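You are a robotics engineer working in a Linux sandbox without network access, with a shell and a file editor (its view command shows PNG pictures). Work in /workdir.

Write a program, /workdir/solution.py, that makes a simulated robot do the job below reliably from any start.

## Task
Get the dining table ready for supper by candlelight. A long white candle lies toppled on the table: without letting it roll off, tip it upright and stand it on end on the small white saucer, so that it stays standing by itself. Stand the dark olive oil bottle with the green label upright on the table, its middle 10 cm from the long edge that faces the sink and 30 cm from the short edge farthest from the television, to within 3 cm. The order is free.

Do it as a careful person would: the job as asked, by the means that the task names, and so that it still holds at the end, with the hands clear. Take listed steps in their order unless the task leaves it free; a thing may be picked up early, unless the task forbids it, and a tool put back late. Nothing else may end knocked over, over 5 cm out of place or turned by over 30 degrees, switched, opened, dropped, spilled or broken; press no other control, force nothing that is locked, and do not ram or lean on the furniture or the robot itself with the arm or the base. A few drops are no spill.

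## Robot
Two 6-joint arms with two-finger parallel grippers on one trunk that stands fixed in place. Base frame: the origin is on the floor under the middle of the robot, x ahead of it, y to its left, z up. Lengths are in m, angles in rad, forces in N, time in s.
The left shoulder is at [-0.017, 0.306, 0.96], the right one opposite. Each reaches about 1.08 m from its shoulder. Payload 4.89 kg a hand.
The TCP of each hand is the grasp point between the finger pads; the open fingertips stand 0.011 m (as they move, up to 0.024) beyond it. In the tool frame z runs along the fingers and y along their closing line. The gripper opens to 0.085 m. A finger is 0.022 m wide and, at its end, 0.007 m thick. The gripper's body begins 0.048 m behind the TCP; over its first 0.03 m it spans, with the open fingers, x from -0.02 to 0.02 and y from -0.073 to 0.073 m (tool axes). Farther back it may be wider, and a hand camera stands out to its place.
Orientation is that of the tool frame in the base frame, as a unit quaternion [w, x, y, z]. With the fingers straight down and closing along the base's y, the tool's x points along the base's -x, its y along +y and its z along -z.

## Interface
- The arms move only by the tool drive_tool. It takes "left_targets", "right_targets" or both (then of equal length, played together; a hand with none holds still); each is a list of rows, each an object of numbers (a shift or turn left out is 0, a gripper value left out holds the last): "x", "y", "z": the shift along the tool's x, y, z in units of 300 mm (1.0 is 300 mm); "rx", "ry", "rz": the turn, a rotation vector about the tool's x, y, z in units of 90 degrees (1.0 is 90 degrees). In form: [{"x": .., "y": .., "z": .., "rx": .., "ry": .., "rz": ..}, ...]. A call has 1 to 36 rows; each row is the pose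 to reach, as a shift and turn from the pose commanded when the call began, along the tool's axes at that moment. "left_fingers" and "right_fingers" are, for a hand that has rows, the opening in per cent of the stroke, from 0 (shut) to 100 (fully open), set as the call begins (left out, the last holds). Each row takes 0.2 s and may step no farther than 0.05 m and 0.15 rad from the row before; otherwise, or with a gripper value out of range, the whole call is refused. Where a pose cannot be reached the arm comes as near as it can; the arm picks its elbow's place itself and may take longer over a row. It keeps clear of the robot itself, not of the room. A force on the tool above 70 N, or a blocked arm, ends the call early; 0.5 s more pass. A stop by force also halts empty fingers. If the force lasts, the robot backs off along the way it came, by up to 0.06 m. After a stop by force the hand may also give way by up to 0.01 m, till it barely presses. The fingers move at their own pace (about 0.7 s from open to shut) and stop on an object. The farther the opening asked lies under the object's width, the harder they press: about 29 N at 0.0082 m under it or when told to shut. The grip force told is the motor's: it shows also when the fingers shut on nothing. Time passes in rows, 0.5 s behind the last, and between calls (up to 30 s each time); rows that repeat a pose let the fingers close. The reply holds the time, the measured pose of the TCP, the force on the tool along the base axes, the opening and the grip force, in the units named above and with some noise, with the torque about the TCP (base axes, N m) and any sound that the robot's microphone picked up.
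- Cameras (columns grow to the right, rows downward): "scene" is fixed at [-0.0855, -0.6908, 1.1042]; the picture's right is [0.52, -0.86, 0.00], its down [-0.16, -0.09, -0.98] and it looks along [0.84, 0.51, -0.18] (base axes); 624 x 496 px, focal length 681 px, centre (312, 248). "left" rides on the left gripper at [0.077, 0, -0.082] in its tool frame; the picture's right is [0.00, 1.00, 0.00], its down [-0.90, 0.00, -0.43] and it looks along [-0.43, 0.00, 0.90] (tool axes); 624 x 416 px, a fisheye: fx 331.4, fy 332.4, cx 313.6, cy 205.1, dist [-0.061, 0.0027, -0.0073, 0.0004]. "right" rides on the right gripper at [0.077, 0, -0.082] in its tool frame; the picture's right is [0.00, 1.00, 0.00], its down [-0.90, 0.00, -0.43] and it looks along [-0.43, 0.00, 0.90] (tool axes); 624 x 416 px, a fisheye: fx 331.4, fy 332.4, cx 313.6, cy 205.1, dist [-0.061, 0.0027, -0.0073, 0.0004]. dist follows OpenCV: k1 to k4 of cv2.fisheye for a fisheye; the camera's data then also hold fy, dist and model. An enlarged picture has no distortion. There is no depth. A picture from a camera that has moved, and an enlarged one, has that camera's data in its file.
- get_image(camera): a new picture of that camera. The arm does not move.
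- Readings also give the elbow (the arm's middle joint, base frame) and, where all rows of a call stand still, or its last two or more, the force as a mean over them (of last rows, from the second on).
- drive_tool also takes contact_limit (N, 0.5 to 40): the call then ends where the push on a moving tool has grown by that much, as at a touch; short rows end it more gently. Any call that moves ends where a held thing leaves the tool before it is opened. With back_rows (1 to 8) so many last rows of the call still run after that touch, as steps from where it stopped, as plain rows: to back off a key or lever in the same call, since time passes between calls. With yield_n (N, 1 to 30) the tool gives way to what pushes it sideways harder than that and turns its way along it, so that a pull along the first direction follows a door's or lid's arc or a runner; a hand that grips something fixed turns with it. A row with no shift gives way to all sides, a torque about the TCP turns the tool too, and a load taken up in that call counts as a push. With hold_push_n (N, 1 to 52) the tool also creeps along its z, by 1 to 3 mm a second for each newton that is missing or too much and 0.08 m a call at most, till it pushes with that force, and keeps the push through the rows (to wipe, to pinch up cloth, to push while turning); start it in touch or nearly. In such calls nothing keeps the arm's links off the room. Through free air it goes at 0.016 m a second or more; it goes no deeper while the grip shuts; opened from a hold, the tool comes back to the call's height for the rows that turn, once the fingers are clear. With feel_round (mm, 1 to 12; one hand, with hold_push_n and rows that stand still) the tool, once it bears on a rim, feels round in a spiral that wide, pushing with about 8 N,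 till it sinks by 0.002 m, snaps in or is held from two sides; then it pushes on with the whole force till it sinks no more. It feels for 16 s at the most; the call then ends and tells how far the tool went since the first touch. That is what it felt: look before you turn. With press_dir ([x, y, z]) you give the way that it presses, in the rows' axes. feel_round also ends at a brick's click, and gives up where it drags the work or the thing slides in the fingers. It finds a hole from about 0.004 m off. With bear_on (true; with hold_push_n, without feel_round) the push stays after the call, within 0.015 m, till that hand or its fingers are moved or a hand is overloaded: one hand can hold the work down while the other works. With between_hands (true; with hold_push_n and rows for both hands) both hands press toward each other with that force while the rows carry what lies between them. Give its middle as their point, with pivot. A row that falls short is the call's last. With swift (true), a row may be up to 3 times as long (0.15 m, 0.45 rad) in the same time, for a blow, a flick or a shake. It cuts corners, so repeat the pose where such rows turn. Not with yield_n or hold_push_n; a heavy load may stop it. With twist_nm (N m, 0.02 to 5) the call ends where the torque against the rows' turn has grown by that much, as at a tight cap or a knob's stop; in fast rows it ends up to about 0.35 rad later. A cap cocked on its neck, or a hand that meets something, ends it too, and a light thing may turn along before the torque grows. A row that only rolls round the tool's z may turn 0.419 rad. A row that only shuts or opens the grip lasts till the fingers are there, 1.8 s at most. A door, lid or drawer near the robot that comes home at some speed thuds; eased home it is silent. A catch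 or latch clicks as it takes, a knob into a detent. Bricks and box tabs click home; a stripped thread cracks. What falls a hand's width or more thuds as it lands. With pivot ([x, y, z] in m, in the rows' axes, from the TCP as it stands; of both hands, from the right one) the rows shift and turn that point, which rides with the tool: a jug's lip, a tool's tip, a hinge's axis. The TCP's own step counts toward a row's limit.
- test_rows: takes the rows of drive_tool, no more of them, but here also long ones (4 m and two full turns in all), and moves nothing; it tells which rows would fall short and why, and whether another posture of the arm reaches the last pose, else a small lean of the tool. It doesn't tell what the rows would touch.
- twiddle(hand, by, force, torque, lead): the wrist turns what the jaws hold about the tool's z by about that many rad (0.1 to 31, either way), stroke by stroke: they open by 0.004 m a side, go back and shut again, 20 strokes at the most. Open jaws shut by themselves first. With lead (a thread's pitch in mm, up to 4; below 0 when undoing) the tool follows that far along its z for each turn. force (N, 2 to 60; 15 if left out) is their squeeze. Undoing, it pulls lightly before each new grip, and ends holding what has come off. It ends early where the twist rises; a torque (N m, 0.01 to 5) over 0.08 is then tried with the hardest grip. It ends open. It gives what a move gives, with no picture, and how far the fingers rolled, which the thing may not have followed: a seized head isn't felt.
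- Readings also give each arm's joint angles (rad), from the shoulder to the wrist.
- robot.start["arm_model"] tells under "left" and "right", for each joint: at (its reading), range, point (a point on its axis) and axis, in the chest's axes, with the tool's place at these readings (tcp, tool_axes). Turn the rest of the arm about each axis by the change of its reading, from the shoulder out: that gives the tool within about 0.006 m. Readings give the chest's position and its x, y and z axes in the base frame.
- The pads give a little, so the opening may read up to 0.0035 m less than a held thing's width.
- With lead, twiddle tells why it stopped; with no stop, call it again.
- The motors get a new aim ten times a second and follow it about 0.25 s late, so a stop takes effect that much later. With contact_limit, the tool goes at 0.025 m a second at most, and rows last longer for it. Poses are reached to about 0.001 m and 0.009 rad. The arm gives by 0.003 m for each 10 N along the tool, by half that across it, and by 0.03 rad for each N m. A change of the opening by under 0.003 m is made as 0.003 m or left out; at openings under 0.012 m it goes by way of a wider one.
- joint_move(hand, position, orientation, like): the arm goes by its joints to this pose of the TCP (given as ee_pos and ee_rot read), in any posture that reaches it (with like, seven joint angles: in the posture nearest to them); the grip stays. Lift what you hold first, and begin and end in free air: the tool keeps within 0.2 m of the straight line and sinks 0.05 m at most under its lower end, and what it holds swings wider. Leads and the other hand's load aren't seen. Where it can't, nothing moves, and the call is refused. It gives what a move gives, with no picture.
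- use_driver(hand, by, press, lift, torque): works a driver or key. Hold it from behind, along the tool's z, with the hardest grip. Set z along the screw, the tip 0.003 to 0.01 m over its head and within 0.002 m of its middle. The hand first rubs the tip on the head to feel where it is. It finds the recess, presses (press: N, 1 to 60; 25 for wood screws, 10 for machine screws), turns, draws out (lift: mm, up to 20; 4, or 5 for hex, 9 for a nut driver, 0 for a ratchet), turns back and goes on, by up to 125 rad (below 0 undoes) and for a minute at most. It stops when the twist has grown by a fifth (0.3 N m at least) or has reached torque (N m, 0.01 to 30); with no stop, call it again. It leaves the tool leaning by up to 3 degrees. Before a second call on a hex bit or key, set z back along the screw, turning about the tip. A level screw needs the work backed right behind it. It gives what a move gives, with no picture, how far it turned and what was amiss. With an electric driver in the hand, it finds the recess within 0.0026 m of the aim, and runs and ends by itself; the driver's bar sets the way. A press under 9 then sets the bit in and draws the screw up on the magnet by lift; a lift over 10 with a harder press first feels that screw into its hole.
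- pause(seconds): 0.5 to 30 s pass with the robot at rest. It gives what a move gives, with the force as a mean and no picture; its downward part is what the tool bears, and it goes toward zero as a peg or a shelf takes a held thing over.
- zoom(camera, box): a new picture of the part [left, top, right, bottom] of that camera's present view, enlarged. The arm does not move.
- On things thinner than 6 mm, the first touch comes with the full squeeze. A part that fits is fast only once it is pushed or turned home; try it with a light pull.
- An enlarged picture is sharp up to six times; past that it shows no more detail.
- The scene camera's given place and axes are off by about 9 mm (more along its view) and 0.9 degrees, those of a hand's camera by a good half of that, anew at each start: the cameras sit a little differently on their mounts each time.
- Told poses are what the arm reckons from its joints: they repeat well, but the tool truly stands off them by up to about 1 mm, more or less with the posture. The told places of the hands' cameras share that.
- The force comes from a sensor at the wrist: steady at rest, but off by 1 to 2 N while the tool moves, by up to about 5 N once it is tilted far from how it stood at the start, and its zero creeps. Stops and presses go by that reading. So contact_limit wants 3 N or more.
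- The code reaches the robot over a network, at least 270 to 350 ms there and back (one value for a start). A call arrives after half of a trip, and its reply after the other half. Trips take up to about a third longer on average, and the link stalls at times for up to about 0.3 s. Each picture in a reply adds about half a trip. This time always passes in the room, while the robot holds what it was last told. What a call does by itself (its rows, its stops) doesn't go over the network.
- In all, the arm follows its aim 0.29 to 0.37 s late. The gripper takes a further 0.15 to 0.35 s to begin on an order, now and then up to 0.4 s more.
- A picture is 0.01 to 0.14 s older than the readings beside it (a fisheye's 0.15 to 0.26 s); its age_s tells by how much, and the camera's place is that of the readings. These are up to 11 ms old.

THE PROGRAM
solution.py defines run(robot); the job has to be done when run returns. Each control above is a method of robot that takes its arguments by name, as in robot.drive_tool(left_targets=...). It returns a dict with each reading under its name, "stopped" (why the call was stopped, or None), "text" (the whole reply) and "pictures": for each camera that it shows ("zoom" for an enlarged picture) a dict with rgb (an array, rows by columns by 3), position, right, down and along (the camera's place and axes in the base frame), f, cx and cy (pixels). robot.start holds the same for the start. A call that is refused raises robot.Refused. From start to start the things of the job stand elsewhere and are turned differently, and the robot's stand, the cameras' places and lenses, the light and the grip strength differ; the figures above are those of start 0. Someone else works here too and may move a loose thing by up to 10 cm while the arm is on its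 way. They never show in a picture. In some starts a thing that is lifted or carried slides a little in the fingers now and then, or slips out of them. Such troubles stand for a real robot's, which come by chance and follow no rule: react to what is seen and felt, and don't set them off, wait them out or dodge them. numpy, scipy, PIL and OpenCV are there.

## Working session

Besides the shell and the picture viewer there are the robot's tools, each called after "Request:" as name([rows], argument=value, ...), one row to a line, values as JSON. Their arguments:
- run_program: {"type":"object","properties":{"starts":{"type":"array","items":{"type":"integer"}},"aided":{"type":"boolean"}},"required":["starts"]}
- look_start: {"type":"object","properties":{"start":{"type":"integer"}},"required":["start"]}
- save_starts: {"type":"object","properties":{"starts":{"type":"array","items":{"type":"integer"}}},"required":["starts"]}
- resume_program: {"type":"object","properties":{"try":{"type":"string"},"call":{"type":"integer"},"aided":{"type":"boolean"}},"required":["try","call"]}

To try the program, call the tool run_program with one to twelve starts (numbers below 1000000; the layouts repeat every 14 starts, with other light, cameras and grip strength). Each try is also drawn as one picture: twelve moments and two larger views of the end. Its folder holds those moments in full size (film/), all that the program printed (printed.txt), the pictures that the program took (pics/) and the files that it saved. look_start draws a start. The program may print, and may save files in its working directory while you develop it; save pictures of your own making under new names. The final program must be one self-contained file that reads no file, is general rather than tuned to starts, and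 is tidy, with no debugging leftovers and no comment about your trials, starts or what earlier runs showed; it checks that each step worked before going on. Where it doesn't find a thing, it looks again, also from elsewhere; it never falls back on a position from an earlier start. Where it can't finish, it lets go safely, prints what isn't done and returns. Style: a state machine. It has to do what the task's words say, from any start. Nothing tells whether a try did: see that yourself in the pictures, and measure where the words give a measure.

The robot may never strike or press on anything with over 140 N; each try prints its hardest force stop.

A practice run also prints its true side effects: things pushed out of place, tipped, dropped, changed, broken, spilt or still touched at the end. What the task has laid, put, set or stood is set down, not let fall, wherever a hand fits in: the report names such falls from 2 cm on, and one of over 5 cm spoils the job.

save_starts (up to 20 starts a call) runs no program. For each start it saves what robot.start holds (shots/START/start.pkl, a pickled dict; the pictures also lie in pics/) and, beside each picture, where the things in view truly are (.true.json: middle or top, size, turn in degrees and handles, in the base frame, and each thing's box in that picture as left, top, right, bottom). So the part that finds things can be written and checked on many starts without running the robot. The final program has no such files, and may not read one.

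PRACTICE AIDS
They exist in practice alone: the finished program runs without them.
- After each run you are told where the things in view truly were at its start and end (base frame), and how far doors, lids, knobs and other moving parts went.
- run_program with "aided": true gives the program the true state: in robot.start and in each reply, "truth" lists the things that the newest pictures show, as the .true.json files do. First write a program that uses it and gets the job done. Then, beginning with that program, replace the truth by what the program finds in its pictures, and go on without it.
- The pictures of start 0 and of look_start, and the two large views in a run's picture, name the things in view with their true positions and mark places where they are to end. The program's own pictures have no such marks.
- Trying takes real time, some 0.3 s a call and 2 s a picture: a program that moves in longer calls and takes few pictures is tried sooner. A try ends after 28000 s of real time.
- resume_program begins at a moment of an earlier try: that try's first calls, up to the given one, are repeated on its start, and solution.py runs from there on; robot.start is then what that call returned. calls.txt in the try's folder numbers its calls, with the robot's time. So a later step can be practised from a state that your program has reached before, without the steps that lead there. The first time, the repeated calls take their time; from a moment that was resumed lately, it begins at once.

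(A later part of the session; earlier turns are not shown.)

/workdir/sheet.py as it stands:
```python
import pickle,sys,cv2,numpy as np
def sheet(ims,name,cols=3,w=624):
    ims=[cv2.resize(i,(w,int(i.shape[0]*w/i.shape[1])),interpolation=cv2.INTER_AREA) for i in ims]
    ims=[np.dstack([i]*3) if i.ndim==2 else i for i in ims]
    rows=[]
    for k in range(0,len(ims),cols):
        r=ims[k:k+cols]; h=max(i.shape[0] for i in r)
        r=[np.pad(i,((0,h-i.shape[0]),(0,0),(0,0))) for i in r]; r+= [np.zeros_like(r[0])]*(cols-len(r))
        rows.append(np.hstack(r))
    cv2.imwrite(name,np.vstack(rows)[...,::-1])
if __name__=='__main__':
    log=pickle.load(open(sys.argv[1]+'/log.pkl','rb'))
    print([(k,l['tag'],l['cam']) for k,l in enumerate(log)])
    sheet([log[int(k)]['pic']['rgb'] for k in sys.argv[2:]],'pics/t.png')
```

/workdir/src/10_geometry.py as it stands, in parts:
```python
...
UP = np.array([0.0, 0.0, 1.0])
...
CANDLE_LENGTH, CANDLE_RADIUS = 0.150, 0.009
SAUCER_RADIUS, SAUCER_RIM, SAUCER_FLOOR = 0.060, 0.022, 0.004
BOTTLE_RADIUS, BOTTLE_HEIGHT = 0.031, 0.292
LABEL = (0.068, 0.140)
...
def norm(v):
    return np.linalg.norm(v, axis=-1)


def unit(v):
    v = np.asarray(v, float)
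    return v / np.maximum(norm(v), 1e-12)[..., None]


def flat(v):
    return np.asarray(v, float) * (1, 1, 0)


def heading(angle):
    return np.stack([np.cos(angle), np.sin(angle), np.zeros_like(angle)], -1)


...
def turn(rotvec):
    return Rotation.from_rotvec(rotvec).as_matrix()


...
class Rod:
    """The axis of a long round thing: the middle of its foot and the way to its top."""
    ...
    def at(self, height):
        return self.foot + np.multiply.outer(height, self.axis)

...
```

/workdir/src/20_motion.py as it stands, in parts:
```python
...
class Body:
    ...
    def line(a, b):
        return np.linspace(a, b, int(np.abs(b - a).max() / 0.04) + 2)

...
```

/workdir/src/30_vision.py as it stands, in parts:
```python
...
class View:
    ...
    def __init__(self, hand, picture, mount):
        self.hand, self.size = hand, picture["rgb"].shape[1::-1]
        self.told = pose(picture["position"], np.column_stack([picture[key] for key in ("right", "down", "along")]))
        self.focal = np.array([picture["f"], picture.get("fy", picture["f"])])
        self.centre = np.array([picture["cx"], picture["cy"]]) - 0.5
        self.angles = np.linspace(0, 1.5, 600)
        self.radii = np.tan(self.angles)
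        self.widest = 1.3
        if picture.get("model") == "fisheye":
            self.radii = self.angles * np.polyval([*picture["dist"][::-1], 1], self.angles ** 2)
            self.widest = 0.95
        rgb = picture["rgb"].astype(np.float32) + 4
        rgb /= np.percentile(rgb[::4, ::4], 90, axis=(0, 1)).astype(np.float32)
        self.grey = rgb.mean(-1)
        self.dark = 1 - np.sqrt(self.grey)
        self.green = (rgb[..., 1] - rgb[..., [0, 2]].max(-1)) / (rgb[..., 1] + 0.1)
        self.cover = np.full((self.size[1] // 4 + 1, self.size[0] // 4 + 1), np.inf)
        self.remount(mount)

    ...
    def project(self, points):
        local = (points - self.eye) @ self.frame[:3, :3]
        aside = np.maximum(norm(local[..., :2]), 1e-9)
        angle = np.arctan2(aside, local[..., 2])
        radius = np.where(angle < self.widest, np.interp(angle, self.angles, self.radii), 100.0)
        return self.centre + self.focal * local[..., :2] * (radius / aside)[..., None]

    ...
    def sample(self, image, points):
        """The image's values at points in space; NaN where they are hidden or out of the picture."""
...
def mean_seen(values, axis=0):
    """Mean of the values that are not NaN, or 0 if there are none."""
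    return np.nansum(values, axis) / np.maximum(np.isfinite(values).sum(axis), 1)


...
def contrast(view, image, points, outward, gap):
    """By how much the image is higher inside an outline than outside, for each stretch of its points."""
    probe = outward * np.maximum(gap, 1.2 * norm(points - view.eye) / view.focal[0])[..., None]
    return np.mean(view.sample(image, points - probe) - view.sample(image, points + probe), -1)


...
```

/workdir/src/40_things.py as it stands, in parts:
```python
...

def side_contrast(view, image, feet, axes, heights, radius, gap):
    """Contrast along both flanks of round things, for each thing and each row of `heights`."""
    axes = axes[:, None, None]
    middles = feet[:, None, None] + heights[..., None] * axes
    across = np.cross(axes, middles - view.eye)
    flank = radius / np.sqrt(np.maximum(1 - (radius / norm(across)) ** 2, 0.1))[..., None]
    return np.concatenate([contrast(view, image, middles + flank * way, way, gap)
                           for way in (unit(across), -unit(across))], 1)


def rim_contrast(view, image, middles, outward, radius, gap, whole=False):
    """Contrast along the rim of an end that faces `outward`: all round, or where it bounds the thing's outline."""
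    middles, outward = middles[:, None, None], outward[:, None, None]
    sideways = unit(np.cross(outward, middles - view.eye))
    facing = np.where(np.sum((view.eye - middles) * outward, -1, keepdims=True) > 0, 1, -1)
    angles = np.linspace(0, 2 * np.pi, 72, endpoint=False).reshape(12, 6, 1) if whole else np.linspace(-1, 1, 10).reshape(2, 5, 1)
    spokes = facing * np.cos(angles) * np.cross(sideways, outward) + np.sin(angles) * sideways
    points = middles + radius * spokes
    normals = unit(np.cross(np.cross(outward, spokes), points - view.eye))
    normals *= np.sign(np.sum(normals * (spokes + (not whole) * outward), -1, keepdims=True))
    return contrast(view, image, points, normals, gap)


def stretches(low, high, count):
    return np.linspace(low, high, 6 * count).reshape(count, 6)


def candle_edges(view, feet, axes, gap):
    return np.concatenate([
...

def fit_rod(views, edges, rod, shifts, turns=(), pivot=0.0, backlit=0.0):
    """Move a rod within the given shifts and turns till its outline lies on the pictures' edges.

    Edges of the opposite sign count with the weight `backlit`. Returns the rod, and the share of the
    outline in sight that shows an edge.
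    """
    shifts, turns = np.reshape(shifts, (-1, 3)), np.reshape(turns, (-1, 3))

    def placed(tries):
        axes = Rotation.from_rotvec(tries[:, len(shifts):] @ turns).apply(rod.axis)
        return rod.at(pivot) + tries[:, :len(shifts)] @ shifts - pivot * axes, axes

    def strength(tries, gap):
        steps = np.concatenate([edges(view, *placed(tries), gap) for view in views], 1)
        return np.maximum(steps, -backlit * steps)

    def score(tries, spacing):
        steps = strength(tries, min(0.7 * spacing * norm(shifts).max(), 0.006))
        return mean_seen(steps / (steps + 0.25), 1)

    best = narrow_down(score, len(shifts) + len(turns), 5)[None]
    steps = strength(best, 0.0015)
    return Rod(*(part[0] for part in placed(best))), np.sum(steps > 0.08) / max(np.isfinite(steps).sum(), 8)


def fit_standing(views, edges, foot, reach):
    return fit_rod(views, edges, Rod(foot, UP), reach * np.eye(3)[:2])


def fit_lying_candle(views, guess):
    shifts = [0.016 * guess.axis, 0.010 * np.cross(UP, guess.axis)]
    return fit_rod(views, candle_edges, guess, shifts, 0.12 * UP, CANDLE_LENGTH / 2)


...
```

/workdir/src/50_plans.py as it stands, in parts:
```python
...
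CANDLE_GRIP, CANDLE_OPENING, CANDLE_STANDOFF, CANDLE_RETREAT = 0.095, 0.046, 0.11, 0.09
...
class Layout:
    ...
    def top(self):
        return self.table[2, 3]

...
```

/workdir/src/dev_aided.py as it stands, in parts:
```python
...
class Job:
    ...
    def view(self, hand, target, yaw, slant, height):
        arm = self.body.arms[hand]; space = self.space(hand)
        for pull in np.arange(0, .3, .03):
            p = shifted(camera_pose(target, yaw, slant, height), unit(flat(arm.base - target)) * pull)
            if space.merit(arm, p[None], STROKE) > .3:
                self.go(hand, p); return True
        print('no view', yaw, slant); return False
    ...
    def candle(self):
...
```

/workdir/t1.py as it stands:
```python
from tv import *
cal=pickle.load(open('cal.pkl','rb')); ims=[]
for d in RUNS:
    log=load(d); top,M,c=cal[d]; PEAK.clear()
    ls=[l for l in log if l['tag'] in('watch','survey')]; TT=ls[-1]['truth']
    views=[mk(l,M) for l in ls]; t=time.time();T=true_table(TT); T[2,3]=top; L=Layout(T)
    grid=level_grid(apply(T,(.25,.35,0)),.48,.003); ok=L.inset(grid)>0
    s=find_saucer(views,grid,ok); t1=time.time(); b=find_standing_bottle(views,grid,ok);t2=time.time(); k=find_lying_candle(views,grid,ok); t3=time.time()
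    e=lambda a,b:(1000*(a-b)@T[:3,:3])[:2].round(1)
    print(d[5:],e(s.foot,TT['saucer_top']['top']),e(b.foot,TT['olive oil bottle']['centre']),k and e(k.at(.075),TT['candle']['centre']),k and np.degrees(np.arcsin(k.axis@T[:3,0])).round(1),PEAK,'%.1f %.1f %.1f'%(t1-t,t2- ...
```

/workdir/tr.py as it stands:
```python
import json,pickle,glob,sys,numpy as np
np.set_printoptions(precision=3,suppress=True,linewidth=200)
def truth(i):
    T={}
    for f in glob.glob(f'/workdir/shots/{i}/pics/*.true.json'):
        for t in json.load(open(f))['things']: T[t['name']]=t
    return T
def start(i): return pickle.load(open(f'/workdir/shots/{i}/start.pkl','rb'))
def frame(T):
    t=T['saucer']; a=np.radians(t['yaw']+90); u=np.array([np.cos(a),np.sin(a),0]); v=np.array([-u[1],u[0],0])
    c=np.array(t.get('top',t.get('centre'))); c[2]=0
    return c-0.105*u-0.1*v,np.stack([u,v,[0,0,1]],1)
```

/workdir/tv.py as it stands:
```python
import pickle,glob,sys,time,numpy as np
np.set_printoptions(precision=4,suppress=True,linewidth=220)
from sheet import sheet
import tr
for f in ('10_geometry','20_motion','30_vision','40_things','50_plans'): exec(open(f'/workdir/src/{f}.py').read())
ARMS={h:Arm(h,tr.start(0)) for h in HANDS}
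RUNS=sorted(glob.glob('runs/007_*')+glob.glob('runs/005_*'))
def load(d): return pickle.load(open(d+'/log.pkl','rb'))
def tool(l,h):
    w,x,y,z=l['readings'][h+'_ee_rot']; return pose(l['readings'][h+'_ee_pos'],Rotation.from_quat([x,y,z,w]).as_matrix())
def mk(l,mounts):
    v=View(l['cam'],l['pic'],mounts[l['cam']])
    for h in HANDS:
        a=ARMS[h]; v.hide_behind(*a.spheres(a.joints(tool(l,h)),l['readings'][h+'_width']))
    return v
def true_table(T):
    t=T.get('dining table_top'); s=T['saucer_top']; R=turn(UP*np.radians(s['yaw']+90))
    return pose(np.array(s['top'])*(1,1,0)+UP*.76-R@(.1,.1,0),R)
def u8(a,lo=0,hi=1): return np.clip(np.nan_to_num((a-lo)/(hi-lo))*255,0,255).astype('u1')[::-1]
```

View /workdir/pics/t.png

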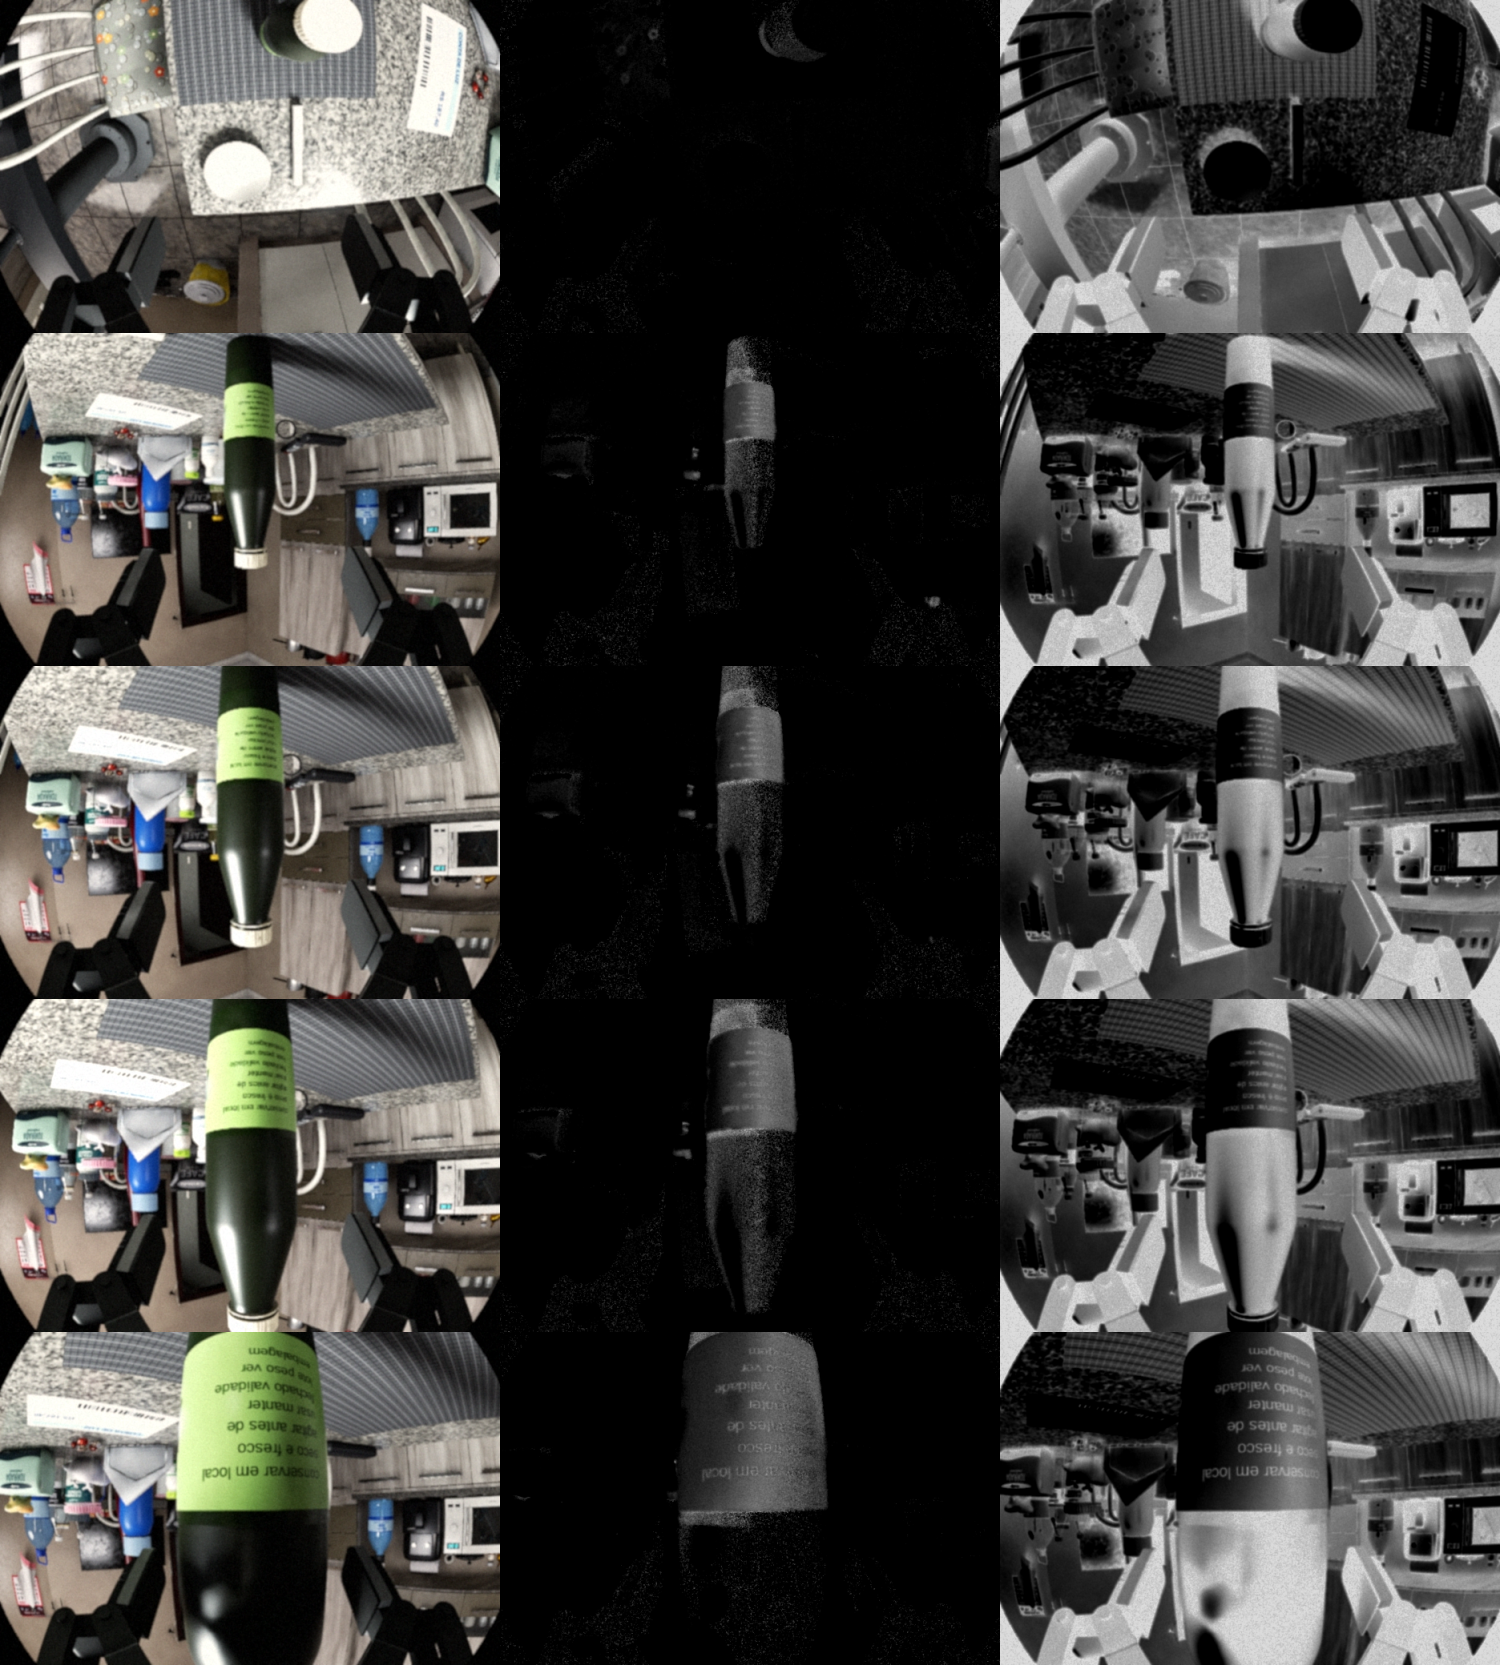

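```bash
cd /workdir && python - <<'EOF'
s=open('src/40_things.py').read()
a=s.index('def rim_contrast'); b=s.index('def fit_rod')
s=s[:a]+'''def ring_contrast(view, image, middles, outward, radius, gap, part):
    """Contrast along a circle whose axis is `outward`.

    The part is the "whole" circle, the "near" arc of a band's border, or the arc that bounds an "end".
    """
    middles, outward = middles[:, None, None], outward[:, None, None]
    sideways = unit(np.cross(outward, middles - view.eye))
    away = np.cross(sideways, outward)
    if part == "end":
        away = away * np.sign(np.sum((view.eye - middles) * outward, -1, keepdims=True))
    angles = {"whole": stretches(0, 6.2, 12), "near": np.pi + stretches(-1, 1, 3), "end": stretches(-1, 1, 2)}[part]
    spokes = np.cos(angles)[..., None] * away + np.sin(angles)[..., None] * sideways
    points = middles + radius * spokes
    normals = unit(np.cross(np.cross(outward, spokes), points - view.eye))
    outside = {"whole": spokes, "near": outward, "end": spokes + outward}[part]
    return contrast(view, image, points, normals * np.sign(np.sum(normals * outside, -1, keepdims=True)), gap)


def candle_edges(view, feet, axes, gap):
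    return np.concatenate([
        side_contrast(view, view.grey, feet, axes, stretches(0.003, CANDLE_LENGTH - 0.003, 8), CANDLE_RADIUS, gap),
        ring_contrast(view, view.grey, feet, -axes, CANDLE_RADIUS, gap, "end"),
        ring_contrast(view, view.grey, feet + CANDLE_LENGTH * axes, axes, CANDLE_RADIUS, gap, "end")], 1)


def saucer_edges(view, feet, axes, gap):
    return ring_contrast(view, view.grey, feet + SAUCER_RIM * axes, axes, SAUCER_RADIUS, gap, "whole")


def bottle_edges(view, feet, axes, gap):
    body = np.concatenate([stretches(0.008, LABEL[0] - 0.005, 2), stretches(LABEL[1] + 0.005, 0.200, 2)])
    return np.concatenate([
        side_contrast(view, view.green, feet, axes, stretches(LABEL[0] + 0.003, LABEL[1] - 0.003, 3), BOTTLE_RADIUS, 2 * gap),
        side_contrast(view, view.dark, feet, axes, body, BOTTLE_RADIUS, gap),
        ring_contrast(view, view.dark, feet, -axes, BOTTLE_RADIUS, gap, "end"),
        ring_contrast(view, view.dark, feet + LABEL[0] * axes, axes, BOTTLE_RADIUS, gap, "near"),
        ring_contrast(view, view.dark, feet + LABEL[1] * axes, -axes, BOTTLE_RADIUS, gap, "near")], 1)


'''+s[b:]
s=s.replace('''def side_contrast''','''def stretches(low, high, count):
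    return np.linspace(low, high, 6 * count).reshape(count, 6)


def side_contrast''',1)
open('src/40_things.py','w').write(s)
s=open('src/30_vision.py').read()
s=s.replace("(rgb[..., 1] - rgb[..., [0, 2]].max(-1)) / (rgb[..., 1] + 0.1)","(rgb[..., 1] - rgb[..., [0, 2]].mean(-1)) / (rgb[..., 1] + 0.1)")
open('src/30_vision.py','w').write(s)
EOF
cat > t2.py <<'EOF'
from tv import *
cal=pickle.load(open('cal.pkl','rb'))
# brightness profile up the near side of the bottle, against the true foot height
for d in RUNS[:22:2]:
    log=load(d); top,M,c=cal[d]; out=[]
    for l in [l for l in log if l['tag']=='bottle approach'][:3]:
        v=mk(l,M); b=flat(l['truth']['olive oil bottle']['centre'])+UP*(top+.001)
        hs=np.arange(.04,.17,.0005); near=unit(flat(v.eye-b))*.031
        p=mean_seen([v.sample(v.grey,b+turn(UP*a)@near+hs[:,None]*UP) for a in np.linspace(-.6,.6,15)]); g=p[4:]-p[:-4]
        out.append((1000*hs[2:-2][[np.argmax(g),np.argmin(g)]]).round(1))
    print(d,round(top,4),*out)
EOF
python t2.py
```

```text
runs/005_start0 0.76 [ 79. 145.] [ 78.5 145. ] [ 78.5 145. ]
runs/005_start10 0.7591 [ 80.5 146.5] [ 80.5 146.5] [ 80.5 147. ]
runs/005_start12 0.7593
runs/005_start4 0.7565
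runs/005_start6 0.7575 [ 81.5 147. ] [ 81.  146.5] [ 81.5 146.5]
runs/005_start8 0.7605 [ 77.5 143.5] [ 78. 144.] [ 77.5 144. ]
runs/007_start12 0.7593 [ 79.5 145.5] [ 79. 145.] [ 79.  145.5]
runs/007_start15 0.7599 [ 80. 146.] [ 80. 146.] [ 79.5 145.5]
runs/007_start20 0.76 [ 79.  145.5] [ 78.5 145. ] [ 78. 145.]
runs/007_start25 0.7565 [ 80.  145.5] [ 80.  145.5] [ 80.  145.5]
runs/007_start4 0.7567 [ 80.  146.5] [ 80. 146.] [ 80. 146.]
```

```bash
cd /workdir && sed -i 's/^LABEL = .*/LABEL = (0.080, 0.145)/' src/10_geometry.py && python - <<'EOF'
s=open('src/40_things.py').read()
a=s.index('def stretches',s.index('def side_contrast')) if s.count('def stretches')>1 else None
print(s.count('def stretches'))
EOF
python t1.py | cut -c1-250; cat > t2.py <<'EOF'
from tv import *
cal=pickle.load(open('cal.pkl','rb'))
rng=np.random.default_rng(0)
for d in RUNS:
    log=load(d); top,M,c=cal[d]; o=[]
    for l in log:
        if l['tag'] in('bottle approach','bottle set'):
            v=mk(l,M); b=flat(l['truth']['olive oil bottle']['centre'])+UP*top
            r,s=fit_standing([v],bottle_edges,b+flat(rng.uniform(-.02,.02,3)),.03); z=unit(flat(tool(l,l['cam'])[:3,2]))
            r2,s2=fit_standing([v],bottle_edges,b+.08*heading(rng.uniform(0,7)),.03)
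            o.append('%+.0f %+.0f %.2f(%.2f)'%(1000*(r.foot-b)@z,1000*(r.foot-b)@np.cross(UP,z),s,s2))
    print(d[5:],' | '.join(o))
EOF
python t2.py
```

```text
1
005_start0 [0.2 0.4] [1.1 1.9] [ 0.9 -0.7] -0.0 [0.32, 0.11, 0.09, [0.8, 0.45, 0.54], 0.67, 0.43, 0.29, [0.83, 0.83, 0.4], 0.18, 0.07, 0.07, [0.86, 0.59, 0.6]] 0.3 1.0 3.7
005_start1 [-0.1 -1.2] [ 1.1 -0.4] [ 0.7 -1.6] -0.1 [0.36, 0.16, 0.08, [0.93, 0.58, 0.33], 0.52, 0.27, 0.19, [0.68, 0.68, 0.68], 0.16, 0.09, 0.07, [0.95, 0.73, 0.69]] 0.3 1.0 3.7
005_start10 [ 1.  -0.6] [2.4 0.4] [ 1.9 -1. ] -0.2 [0.42, 0.08, 0.08, [1.0, 0.54, 0.27], 0.57, 0.3, 0.22, [0.8, 0.8, 0.8], 0.24, 0.13, 0.1, [0.99, 0.78, 0.5]] 0.3 1.0 3.9
005_start11 [-0.3 -0.1] [0.6 1.2] [ 0.7 -0.9] 0.0 [0.31, 0.17, 0.08, [0.9, 0.74, 0.25], 0.52, 0.32, 0.24, [0.69, 0.69, 0.69], 0.12, 0.08, 0.05, [0.84, 0.56, 0.71]] 0.3 1.1 3.9
005_start12 [-0.5  0.2] [0.5 0. ] [-0.2 -0.4] 0.1 [0.36, 0.14, 0.13, [0.95, 0.44, 0.67], 0.63, 0.41, 0.35, [0.84, 0.84, 0.84], 0.19, 0.1, 0.08, [0.94, 0.57, 0.82]] 0.3 1.1 4.1
005_start3 [-0.3  0. ] [0.9 1.2] [ 0.3 -0.2] -0.2 [0.36, 0.1, 0.08, [0.92, 0.61, 0.37], 0.56, 0.26, 0.17, [0.72, 0.72, 0.62], 0.18, 0.08, 0.08, [0.95, 0.78, 0.67]] 0.4 1.1 4.2
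005_start4 [-1.3  0.1] [0.3 0.6] [-0.6 -0.6] 0.2 [0.4, 0.16, 0.12, [0.93, 0.78, 0.33], 0.61, 0.42, 0.31, [0.82, 0.82, 0.82], 0.2, 0.1, 0.09, [0.96, 0.51, 0.73]] 0.3 1.1 4.0
005_start5 [ 0.3 -1.2] [ 1.7 -0.9] [ 0.9 -1.6] 0.1 [0.3, 0.13, 0.09, [0.93, 0.57, 0.37], 0.49, 0.24, 0.11, [0.68, 0.68, 0.68], 0.15, 0.09, 0.05, [0.93, 0.76, 0.65]] 0.4 1.1 4.1
005_start6 [-1.2 -1.3] [-0.3 -0.6] [-0.5 -1.8] -0.1 [0.35, 0.11, 0.09, [0.92, 0.43, 0.37], 0.63, 0.38, 0.25, [0.85, 0.85, 0.86], 0.16, 0.06, 0.06, [0.85, 0.62, 0.63]] 0.3 1.1 4.1
005_start7 [0.4 1.5] [1.3 3.1] [1.2 1.4] -0.1 [0.35, 0.11, 0.08, [0.9, 0.24, 0.14], 0.59, 0.33, 0.17, [0.85, 0.85, 0.85], 0.18, 0.08, 0.06, [0.89, 0.56, 0.65]] 0.4 1.1 3.9
005_start8 [ 0.  -1.1] [ 0.6 -0. ] [ 0.6 -1.7] 0.0 [0.38, 0.09, 0.06, [1.0, 0.57, 0.25], 0.58, 0.31, 0.3, [0.82, 0.82, 0.81], 0.2, 0.08, 0.07, [0.97, 0.8, 0.67]] 0.3 1.0 3.8
005_start9 [ 0.1 -0.8] [-0.2  0.5] [ 1.  -0.5] -0.3 [0.39, 0.13, 0.13, [0.9, 0.39, 0.33], 0.59, 0.35, 0.28, [0.83, 0.83, 0.83], 0.2, 0.1, 0.08, [0.92, 0.57, 0.68]] 0.3 1.1 3.9
007_start12 [-0.9  0.1] [0.1 0. ] [-0.4 -0.4] 0.0 [0.36, 0.14, 0.11, [0.93, 0.42, 0.53], 0.63, 0.41, 0.35, [0.85, 0.85, 0.85], 0.19, 0.1, 0.08, [0.94, 0.64, 0.69]] 0.3 1.1 4.1
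007_start13 [ 0.4 -0.4] [ 1.8 -0.2] [ 1.1 -0.9] 0.1 [0.36, 0.13, 0.1, [1.0, 0.25, 0.58], 0.6, 0.29, 0.19, [0.74, 0.75, 0.75], 0.19, 0.11, 0.08, [0.96, 0.82, 0.66]] 0.3 1.1 4.0
007_start15 [ 0.8 -0.5] [1.6 0. ] [ 1.6 -1.7] 0.1 [0.38, 0.14, 0.07, [0.98, 0.78, 0.22], 0.54, 0.28, 0.22, [0.69, 0.69, 0.69], 0.18, 0.09, 0.08, [0.97, 0.82, 0.63]] 0.3 1.1 4.1
007_start16 [ 0.  -0.1] [1.6 0.6] [ 0.9 -0.7] 0.1 [0.36, 0.1, 0.08, [0.88, 0.35, 0.25], 0.6, 0.36, 0.24, [0.86, 0.86, 0.86], 0.16, 0.05, 0.05, [0.9, 0.63, 0.49]] 0.3 1.1 4.0
007_start20 [-1.4 -0.4] [0.6 2.2] [-0.1 -0.6] -0.0 [0.4, 0.09, 0.09, [0.93, 0.34, 0.19], 0.65, 0.4, 0.28, [0.9, 0.9, 0.91], 0.18, 0.07, 0.07, [0.9, 0.61, 0.59]] 0.3 1.2 4.0
007_start21 [0.1 0.7] [0.5 1.2] [0.5 0.2] -0.2 [0.38, 0.15, 0.13, [0.9, 0.39, 0.25], 0.6, 0.31, 0.18, [0.8, 0.8, 0.8], 0.17, 0.07, 0.05, [0.87, 0.63, 0.62]] 0.3 1.2 4.0
007_start25 [-1.7  0.9] [-0.2  1.8] [-1.1  0. ] 0.0 [0.39, 0.17, 0.07, [0.97, 0.68, 0.22], 0.58, 0.4, 0.28, [0.79, 0.8, 0.79], 0.2, 0.08, 0.08, [0.96, 0.77, 0.73]] 0.3 1.0 3.7
007_start28 [-0.2  2. ] [2.1 1.3] [0.1 0.4] 0.2 [0.33, 0.09, 0.08, [0.83, 0.4, 0.25], 0.67, 0.45, 0.25, [0.84, 0.84, 0.32], 0.18, 0.08, 0.06, [0.87, 0.6, 0.6]] 0.3 1.0 3.5
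007_start4 [-1.4  0.2] [-0.1  0.7] [-0.8 -0.6] -0.0 [0.4, 0.16, 0.12, [0.92, 0.78, 0.33], 0.61, 0.42, 0.31, [0.84, 0.84, 0.84], 0.19, 0.09, 0.09, [0.96, 0.74, 0.53]] 0.3 0.9 3.6
007_start9 [ 0.2 -0.7] [-0.8  0.3] [ 0.7 -0.9] -0.2 [0.39, 0.13, 0.13, [0.92, 0.38, 0.33], 0.59, 0.35, 0.27, [0.83, 0.82, 0.82], 0.2, 0.1, 0.09, [0.93, 0.57, 0.65]] 0.3 1.0 3.7
005_start0 +1 -0 0.80(0.32) | +0 -0 0.78(0.38) | +0 +0 0.72(0.30) | -1 +0 0.85(0.44) | +0 +1 0.77(0.50) | -1 -0 0.83(0.38)
005_start1 +2 -0 1.00(0.59) | +1 -1 0.95(0.28) | +1 -0 0.83(0.17) | -6 -2 0.92(0.25) | +1 +0 0.92(0.50) | -0 -0 1.00(0.54)
005_start10 +5 -0 0.95(0.27) | +4 -1 0.95(0.36) | +3 -0 0.78(0.36) | +2 -0 0.81(0.62) | -1 +0 0.81(0.40) | +1 +0 1.00(0.41)
005_start11 +8 +1 0.91(0.22) | +5 +1 0.90(0.62) | +4 +1 0.67(0.25) | +3 +1 0.62(0.25) | +2 +1 0.62(0.30) | +4 +1 0.83(0.27)
005_start12 
005_start3 +5 +0 0.85(0.14) | +3 +0 0.83(0.40) | +1 -0 0.78(0.35) | +0 +0 0.62(0.56) | +1 +0 0.62(0.25) | +1 -0 0.89(0.40)
005_start4 
005_start5 +4 -2 0.82(0.11) | +5 -1 0.90(0.25) | +3 -2 0.83(0.30) | +2 -1 0.69(0.50) | +0 -1 0.81(0.62) | +1 -1 0.89(0.15)
005_start6 +7 +1 1.00(0.27) | +5 +1 1.00(0.17) | +4 +1 0.94(0.46) | +3 +1 0.81(0.50) | +3 +1 0.94(0.60) | +4 +1 0.94(0.15)
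005_start7 +6 -0 1.00(0.27) | +3 +0 0.95(0.20) | +1 +0 0.78(0.28) | -0 +0 0.64(0.62) | -0 +1 0.92(0.44) | +1 +1 0.89(0.38)
005_start8 -2 -1 1.00(0.44) | -1 -1 0.90(0.38) | -2 -1 0.94(0.20) | -2 -1 1.00(0.70) | -3 -1 0.92(0.62) | -2 -1 1.00(0.46)
005_start9 
007_start12 +3 +0 1.00(0.23) | +1 -0 0.95(0.32) | +0 +0 0.94(0.45) | -1 +0 0.81(0.50) | -2 +1 0.87(0.50) | -0 +1 0.89(0.50)
007_start13 +7 -1 0.91(0.39) | +5 -2 1.00(0.35) | +3 -1 0.83(0.31) | +2 -1 0.77(0.38) | +3 -1 1.00(0.06) | +1 -1 0.94(0.33)
007_start15 +4 -1 1.00(0.36) | +3 -0 0.95(0.18) | +2 -0 0.94(0.45) | +1 +0 1.00(0.50) | -0 +0 1.00(0.38) | +1 +0 0.95(0.20)
007_start16 +4 -0 1.00(0.32) | +3 -0 1.00(0.50) | +1 -0 0.83(0.17) | -1 -0 0.77(0.62) | -0 -0 0.92(0.18) | +2 -1 0.89(0.27)
007_start20 +1 +0 1.00(0.60) | +0 +0 1.00(0.20) | -1 +0 0.94(0.36) | -3 +0 1.00(0.50) | +1 -1 0.92(0.50) | -2 +1 0.94(0.40)
007_start21 +5 -0 0.95(0.50) | +5 -0 0.89(0.46) | +3 -0 0.89(0.38) | +0 -1 0.69(0.55) | +2 -0 0.92(0.27) | +3 +0 0.89(0.06)
007_start25 +3 +1 0.85(0.25) | +3 +1 0.89(0.27) | +1 +2 0.83(0.14) | +1 +1 0.85(0.00) | -45 -17 0.50(0.38) | -0 +2 0.78(0.25)
007_start28 +5 +1 0.85(0.39) | +4 +1 0.80(0.28) | +2 +1 0.78(0.25) | +1 +1 0.67(0.25) | -0 +1 0.77(0.25) | +2 +0 0.83(0.20)
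007_start4 +4 +0 1.00(0.22) | +3 +0 1.00(0.25) | +1 +1 0.89(0.11) | -55 -14 0.50(0.56) | -1 +1 0.92(0.33) | +0 +1 0.94(0.40)
007_start9 +2 +1 0.85(0.45) | +1 +1 0.85(0.26) | -1 +1 0.89(0.62) | -1 +1 0.92(0.38) | -2 +1 1.00(0.18) | -2 +1 0.89(0.55)
```

```bash
cd /workdir && python - <<'EOF'
s=open('src/30_vision.py').read()
s=s.replace("        self.cover = np.full","        self.cream = (rgb[..., :2].mean(-1) - rgb[..., 2]) / (self.grey + 0.1)\n        self.cover = np.full")
open('src/30_vision.py','w').write(s)
s=open('src/40_things.py').read()
s=s.replace("        return mean_seen(steps / (steps + 0.25), 1)","        return consensus(steps / (steps + 0.25), 1, 4)")
s=s.replace("def stretches(",'''def consensus(values, axis, doubt):
    """Mean of the values that are not NaN, drawn toward 0 where they are few."""
    return np.nansum(values, axis) / (np.isfinite(values).sum(axis) + doubt)


def stretches(''',1)
s+='''

def wick_signs(view, candle):
    """How clearly a thin cream line stands out from the candle's foot and from its top."""
    signs = []
    for heights in (-np.linspace(0.003, 0.009, 9), CANDLE_LENGTH + np.linspace(0.003, 0.009, 9)):
        across = unit(np.cross(candle.axis, candle.at(heights[0]) - view.eye))
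        lines = candle.at(heights) + np.arange(-10, 11)[:, None, None] * 0.00035 * across
        ridge = []
        for image in (view.grey, view.cream):
            values = view.sample(image, lines)
            ridge.append(np.minimum(values[6:-6] - values[:-12], values[6:-6] - values[12:]))
        signs.append([np.round(np.median(r, 1).max(), 3) for r in ridge])
    return signs
'''
open('src/40_things.py','w').write(s)
EOF
cat > t2.py <<'EOF'
from tv import *
cal=pickle.load(open('cal.pkl','rb'))
rng=np.random.default_rng(0)
def truec(T,top):
    c=T['candle']; a=heading(np.radians(c['yaw'])); return Rod(flat(c['centre'])+UP*(top+.009)-a*.075,a)
for d in RUNS:
    log=load(d); top,M,c=cal[d]; o=[]
    for l in log:
        if l['tag'] in('wick','candle approach'):
            v=mk(l,M); t=truec(l['truth'],top); g=Rod(t.foot+flat(rng.uniform(-.006,.006,3)),turn(UP*rng.uniform(-.04,.04))@t.axis)
            r,s=fit_lying_candle([v],g); e=1000*(r.at(.075)-t.at(.075))
            o.append('%+.0f %+.1f %+.1f° %.2f'%(e@t.axis,e@np.cross(UP,t.axis),np.degrees(np.cross(t.axis,r.axis)[2]),s))
            if l['tag']=='wick' or len(o)==2: o[-1]+=' '+str(np.array(wick_signs(v,r)).ravel())
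    print(d[5:],' | '.join(o))
EOF
python t2.py
```

```text
005_start0 -0 +0.1 +0.0° 1.00 [-0.006  0.002  0.517  0.057] | -0 +0.3 +0.0° 1.00 [-0.003 -0.001  0.163  0.007] | -0 +0.1 +0.1° 1.00 | -0 -0.1 +0.0° 1.00
005_start1 +1 -0.4 -0.0° 1.00 [-0.019 -0.003  0.326  0.035] | +1 +0.2 +0.0° 1.00 [-0.002  0.007  0.121  0.007] | +1 -0.5 -0.0° 1.00 | +1 -0.3 -0.0° 1.00
005_start10 -0 +1.1 -0.0° 1.00 [-0.005 -0.002  0.442  0.065] | -0 +0.8 +0.0° 1.00 [0.004 0.007 0.185 0.017] | -1 +0.5 -0.0° 1.00 | -1 +0.4 +0.1° 1.00
005_start11 -0 -0.5 +0.0° 1.00 [-0.016  0.002  0.291  0.038] | +1 +0.0 +0.1° 1.00 [-0.004  0.001  0.082  0.002] | +1 -0.0 -0.0° 1.00 | +1 -0.2 -0.0° 1.00
005_start12 -0 -0.9 -0.1° 1.00 [-0.004  0.006  0.363  0.056]
005_start3 -1 -0.6 +0.1° 1.00 [-0.012  0.001  0.309  0.033] | -0 +0.1 +0.1° 1.00 [0.001 0.001 0.093 0.006] | -0 -0.3 +0.1° 1.00 | -0 +0.0 +0.1° 1.00
005_start4 -0 -1.6 -0.2° 1.00 [-0.011  0.022  0.376  0.044]
005_start5 +1 -0.1 -0.1° 1.00 [-0.013 -0.003  0.335  0.041] | +1 +0.2 -0.1° 1.00 [0.013 0.004 0.13  0.002] | +1 +0.2 -0.1° 1.00 | +1 +0.4 -0.2° 1.00
005_start6 +1 -1.4 -0.0° 1.00 [-0.003 -0.004  0.484  0.041] | +2 -0.9 +0.2° 1.00 [0.008 0.001 0.119 0.011] | +2 -0.9 +0.1° 1.00 | +2 -1.2 +0.1° 1.00
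005_start7 -1 +0.6 +0.0° 1.00 [-0.005  0.006  0.481  0.036] | -2 +0.6 -0.0° 1.00 [-0.005  0.004  0.149  0.006] | -1 +0.5 -0.0° 1.00 | -1 +0.6 -0.1° 1.00
005_start8 +1 -0.2 -0.1° 1.00 [-0.01   0.006  0.406  0.042] | +1 +0.4 +0.0° 1.00 [-0.002  0.007  0.17   0.005] | +1 +0.4 -0.1° 1.00 | +1 +0.5 -0.1° 1.00
005_start9 +1 +0.1 +0.1° 1.00 [-0.006  0.019  0.479  0.052] | +1 -0.1 +0.3° 1.00 [0.004 0.001 0.156 0.015] | +2 -0.2 +0.2° 1.00 | +2 -0.5 +0.1° 1.00
007_start12 -0 -1.2 -0.1° 1.00 [-0.009 -0.004  0.333  0.048] | +0 -0.8 +0.0° 1.00 [0.023 0.019 0.13  0.008] | +0 -0.8 +0.0° 1.00 | +0 -0.9 -0.1° 1.00
007_start13 +0 +0.3 -0.1° 1.00 [-0.01  -0.004  0.314  0.032] | +0 +0.8 -0.0° 1.00 [-0.007  0.002  0.105  0.002] | +0 +0.7 -0.2° 1.00 | +0 +1.0 -0.1° 1.00
007_start15 -0 +0.8 -0.1° 1.00 [-0.006 -0.011  0.355  0.048] | +0 +0.5 +0.1° 1.00 [0.016 0.016 0.161 0.007] | +0 +0.6 +0.0° 1.00 | -0 +0.6 -0.0° 1.00
007_start16 +1 +0.3 -0.1° 1.00 [-0.001  0.002  0.478  0.029] | +0 +0.9 -0.1° 1.00 [0.042 0.    0.136 0.01 ] | +1 +0.8 -0.2° 1.00 | +1 +0.8 -0.1° 1.00
007_start20 +0 -1.0 +0.0° 1.00 [-0.007  0.002  0.528  0.044] | -1 -0.5 +0.2° 1.00 [-0.003  0.006  0.144  0.005] | -2 -0.6 +0.1° 0.90 | -2 -0.6 -0.0° 0.90
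007_start21 -0 -0.3 +0.1° 1.00 [ 0.    -0.002  0.432  0.032] | +1 +0.8 +0.1° 1.00 [0.014 0.006 0.13  0.005] | +1 +0.6 +0.0° 1.00 | +1 +0.5 +0.1° 1.00
007_start25 -1 -1.8 -0.1° 1.00 [-0.015  0.004  0.364  0.048] | +0 -0.9 -0.0° 1.00 [0.015 0.002 0.184 0.005] | +0 -0.9 +0.1° 1.00 | +1 -1.0 +0.0° 1.00
007_start28 -1 -0.6 -0.2° 1.00 [-0.005 -0.001  0.509  0.038] | -1 +0.3 -0.1° 1.00 [-0.014  0.001  0.231  0.001] | -1 +0.1 -0.0° 1.00 | -1 +0.1 -0.1° 1.00
007_start4 -0 -1.5 -0.2° 1.00 [-0.027 -0.012  0.367  0.054] | +1 -1.3 +0.0° 1.00 [ 0.004  0.004  0.169 -0.002] | +1 -1.5 -0.0° 1.00 | +2 -1.6 -0.1° 1.00
007_start9 +1 +0.1 +0.2° 1.00 [-0.006  0.011  0.478  0.049] | +1 +0.2 +0.3° 1.00 [0.02  0.003 0.167 0.019] | +1 +0.0 +0.2° 1.00 | +1 -0.3 +0.2° 1.00
```

```bash
cd /workdir && sed -i '/self.cream/d' src/30_vision.py && python - <<'EOF'
s=open('src/40_things.py').read()
s=s[:s.index('def wick_signs')]
s+='''def wick_sign(view, candle):
    """How much more clearly a thin pale line stands out from the candle's top than from its foot."""
    signs = []
    for heights in (CANDLE_LENGTH + np.linspace(0.003, 0.009, 9), -np.linspace(0.003, 0.009, 9)):
        across = unit(np.cross(candle.axis, candle.at(heights[0]) - view.eye))
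        lines = view.sample(view.grey, candle.at(heights) + np.arange(-10, 11)[:, None, None] * 0.00035 * across)
        left, right = lines[6:-6] - lines[:-12], lines[6:-6] - lines[12:]
        ridge = np.maximum(np.minimum(left, right), -np.maximum(left, right))
        signs.append(np.median(ridge, 1).max())
    return np.nan_to_num(signs[0] - signs[1])


def fit_held_candle(views, guess, tool):
    """The candle between the pads, where it can slide and turn about their closing line."""
    closing = tool[:3, 1]
    shifts = [0.035 * guess.axis, 0.012 * np.cross(closing, guess.axis)]
    return fit_rod(views, candle_edges, guess, shifts, 0.25 * closing, CANDLE_GRIP, backlit=0.6)
'''
s=s.replace("steps = strength(tries, min(0.7 * spacing * norm(shifts).max(), 0.006))","steps = strength(tries, min(0.5 * spacing * norm(shifts).max(), 0.006))")
open('src/40_things.py','w').write(s)
EOF
cat > t2.py <<'EOF'
from tv import *
cal=pickle.load(open('cal.pkl','rb'))
rng=np.random.default_rng(0)
for d in RUNS:
    log=load(d); top,M,c=cal[d]; o=[]
    ks=[k for k,l in enumerate(log) if l['tag'].startswith('candle held')]
    if not ks: continue
    H=[log[k] for k in ks]; h=H[0]['cam']
    # 0 wide,1 zoom (gripped) 2 lifted 3 wide 4 zoom 5 watcher (stage) 6 wide 7 zoom 8 watcher (hover)
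    for group in ([3],[4],[5],[4,5],[6],[7],[8],[7,8]):
        l=H[group[0]]; F=tool(l,h); t=Rod(np.array(l['truth']['candle']['centre'])-UP*.075,UP); y=F[:3,1]; x=np.cross(y,UP)
        ax=turn(y*rng.uniform(-.15,.15))@UP; g=Rod(t.at(.095)+x*rng.uniform(-.006,.006)+UP*rng.uniform(-.025,.025)-ax*.095,ax)
        g.foot=g.foot-y*((g.foot-F[:3,3])@y)
        r,s=fit_held_candle([mk(H[k],M) for k in group],g,F); e=1000*(r.at(.075)-t.at(.075))
        o.append('%+3.0f %+3.0f %+4.1f° %.2f'%(e@x,e[2],np.degrees(r.axis@x),s))
    print(d[5:].ljust(11),'|'.join(o),l['truth']['candle']['tilt'])
EOF
python t2.py
```

```text
005_start0   +6  -6 -2.8° 0.70| +8  -6 -1.0° 0.60| +0  +1 +0.1° 0.87| +0  +1 +0.1° 0.85| -2  +7 +13.2° 0.25| +5 -11 -10.7° 0.60| +1  +1 -0.2° 0.87| +1  +1 -0.1° 0.72 90
005_start1   -3  -9 -12.4° 1.00| +8 -10 -7.6° 1.00| -6 -55 +18.2° 0.25| +8  -8 -4.4° 1.00|+12 -13 -6.3° 0.75| +9 -13 -9.6° 0.92| -5 +32 +14.9° 0.00| +7 -12 -10.4° 0.83 91
005_start10  -8  -6 -12.9° 1.00| -0  -7 -10.4° 1.00| -9 +32 +12.7° 0.25| +1  -2 -0.8° 1.00| -3  -2 -5.0° 0.70| +1  -4 -4.5° 0.90| -9 +35 +10.3° 0.00| -2  -6 -9.5° 0.82 90
005_start11  +2 -23 +4.9° 0.92| +2 -20 +10.1° 0.92| -0  -3 -0.4° 1.00| -0  -3 -0.4° 0.92| +1  -3 -4.3° 0.80|-19 +11 +13.7° 0.80| -1  -2 -0.5° 0.75| -1  -2 -0.5° 0.77 90
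005_start3   +1 -29 +6.7° 1.00| -3 -18 +0.7° 0.92| -1  -1 -0.0° 1.00| -1  -0 -0.1° 0.96| -2  -1 -2.3° 1.00|-12  -4 -13.6° 0.75| -1  -1 -0.1° 0.82| -1  -0 -0.1° 0.93 90
005_start5   -5 -16 +3.7° 1.00| +4 -36 -12.6° 0.86| +0  -1 +0.0° 1.00| +0  -1 +0.1° 1.00| -2  -3 -6.6° 1.00| -3  -3 -8.3° 1.00| +0  -1 -0.0° 0.78| +0  -0 -0.0° 0.82 90
005_start6  +16 -12 -5.0° 0.67| +6  -9 -8.2° 0.60|-13  -1 +11.4° 0.94| -4  -3 +0.4° 0.89|-13 +25 +6.4° 0.62|+11 -15 -24.1° 0.58| +4  +6 +10.5° 0.85| -5  -5 -0.2° 0.71 90
005_start7   +4  -2 -0.3° 0.90| +3 -13 -3.2° 0.75| -2  +5 +8.0° 0.72| +0  +2 +2.1° 0.79| -5  -1 -7.6° 0.70| -5  -5 -12.5° 0.70|+11  +8 +3.3° 0.85| -0  +1 -0.5° 0.86 90
005_start8   -3  +1 +10.5° 0.80| -3  +2 +7.3° 0.80| -1  +1 +0.3° 0.80| -1  +0 +0.1° 0.81| -9 -20 +7.0° 0.88| -5  -6 -11.3° 0.58| -1  +1 +0.1° 0.86| -1  +1 +0.0° 0.71 90
005_start9  -10  -1 -4.4° 1.00|+19 -12 -6.4° 0.92| -5  +1 +6.2° 0.93| -5  +1 +6.1° 0.96| +0 -15 +15.0° 1.00| -4  +8 -7.1° 0.90| +0  +0 +1.2° 0.76| +0  +0 +1.1° 0.78 89
007_start12  +6 -13 -13.0° 0.75|+11 -28 -6.2° 0.57| -1  +1 +0.3° 0.93| -1  +1 +0.3° 1.00| +8  -6 -2.0° 0.50|+13 -13 -8.5° 0.58|+12  +2 -12.4° 0.60| -3  +0 +0.7° 0.61 90
007_start13  -4 -13 +6.4° 0.75| -1 -29 -10.8° 0.93| +0  -0 +0.0° 1.00| +0  -0 +0.2° 0.96| -9  -2 -8.2° 0.90|-12  -1 -10.6° 0.90| -0  -1 +0.2° 0.82| -0  -1 +0.1° 0.81 90
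007_start15  +3  -5 -4.7° 0.80| +6 -14 -16.1° 0.75| +2  -0 +0.2° 1.00| +2  -1 +0.5° 0.91| +6  -6 -3.8° 0.70| +8  -6 -5.0° 0.90| +2  -0 +0.1° 0.83| +2  -1 +0.1° 0.86 90
007_start16  -4  -4 -7.0° 1.00| +6 -12 -11.2° 0.80| -0  -0 +0.6° 0.94| -6  -0 +6.1° 0.78| -9  -3 -13.1° 0.70| -4  -0 -4.0° 0.90| +6  +2 +1.3° 0.80| -0  -1 -1.4° 0.97 90
007_start20  -5  -3 -6.8° 1.00| +2 -16 -16.3° 0.83| -7  +5 +10.6° 0.81| +0  +2 +0.5° 0.76|+18 -20 -9.4° 0.50| +9 -18 -12.5° 0.75|+11  +8 +1.8° 0.85| -4 +17 +23.1° 0.71 90
007_start21  -3  -0 -1.3° 1.00| +0 -16 -19.2° 0.83| -2  +1 +7.8° 0.67| +2  -0 +1.6° 0.93|+17 -26 -19.3° 0.58| -4 +19 +6.2° 0.50| +4  +8 +11.5° 0.80| +8  +5 +5.2° 0.80 90
007_start25  +5 -39 +0.2° 0.80| +4 -14 +8.3° 0.75| -2  -3 +0.1° 1.00| -2  -2 +0.1° 0.88|-13 +10 +17.9° 0.70| -7  +2 +4.5° 0.80| -2  -4 +0.1° 0.81| -6  -4 +3.7° 0.56 90
007_start28  -6 -14 -16.8° 0.83| -3  -1 -4.9° 0.90| -0  +1 +0.1° 0.80| -0  +1 +0.0° 0.84|-18 +17 +1.4° 0.50|+10  -9 -4.8° 0.60| +1  -1 -0.1° 0.75| +1  -1 -0.2° 0.77 90
007_start4   +6 -21 -4.8° 0.75| +1 -18 -9.5° 0.83| -3  -2 -0.5° 0.92| -3  -2 -0.6° 0.87| +4 -16 -5.8° 0.67| +6  -8 -2.7° 0.80| -2  -3 -0.6° 0.73| -2  -3 -0.7° 0.71 90
007_start9   -6  +2 +6.5° 0.82| -7  -1 -4.4° 0.80| +1  +1 +1.3° 0.79| -6  +2 +8.4° 0.69| -3  +5 +7.9° 0.55| -5 -10 -18.2° 0.58| -1  +3 +6.5° 0.72| -3  +2 +7.3° 0.68 89
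```

```bash
cd /workdir && cat >> tv.py <<'EOF'
def draw(l,v,rods,radius=.009,length=.15):
    im=l['pic']['rgb'].copy(); hid=cv2.resize(np.isfinite(v.cover).astype('u1'),None,fx=4,fy=4,interpolation=0)[2:im.shape[0]+2,2:im.shape[1]+2]>0
    im[hid]=im[hid]*.7+np.array([0,0,70])
    for r,c in zip(rods,((255,0,0),(0,255,0),(255,255,0))):
        if r is None: continue
        m=r.at(np.linspace(0,length,12)); n=unit(np.cross(r.axis,m-v.eye))
        for p in v.project(np.concatenate([m+radius*n,m-radius*n])): cv2.circle(im,tuple(int(round(x)) for x in p),2,c,-1)
    return im
EOF
cat > t3.py <<'EOF'
from tv import *
cal=pickle.load(open('cal.pkl','rb'))
rng=np.random.default_rng(0); ims=[]
for d in ['runs/005_start6','runs/007_start21','runs/007_start9']:
    log=load(d); top,M,c=cal[d]; o=[]
    H=[l for k,l in enumerate(log) if l['tag'].startswith('candle held')]; h=H[0]['cam']
    for k in (4,5,7,8):
        l=H[k]; F=tool(l,h); t=Rod(np.array(l['truth']['candle']['centre'])-UP*.075,UP); v=mk(l,M)
        r,s=fit_held_candle([v],t,F); ims.append(draw(l,v,[r,t]))
sheet(ims,'pics/t.png',4,480)
EOF
python t3.py
```

```text
(no output)
```

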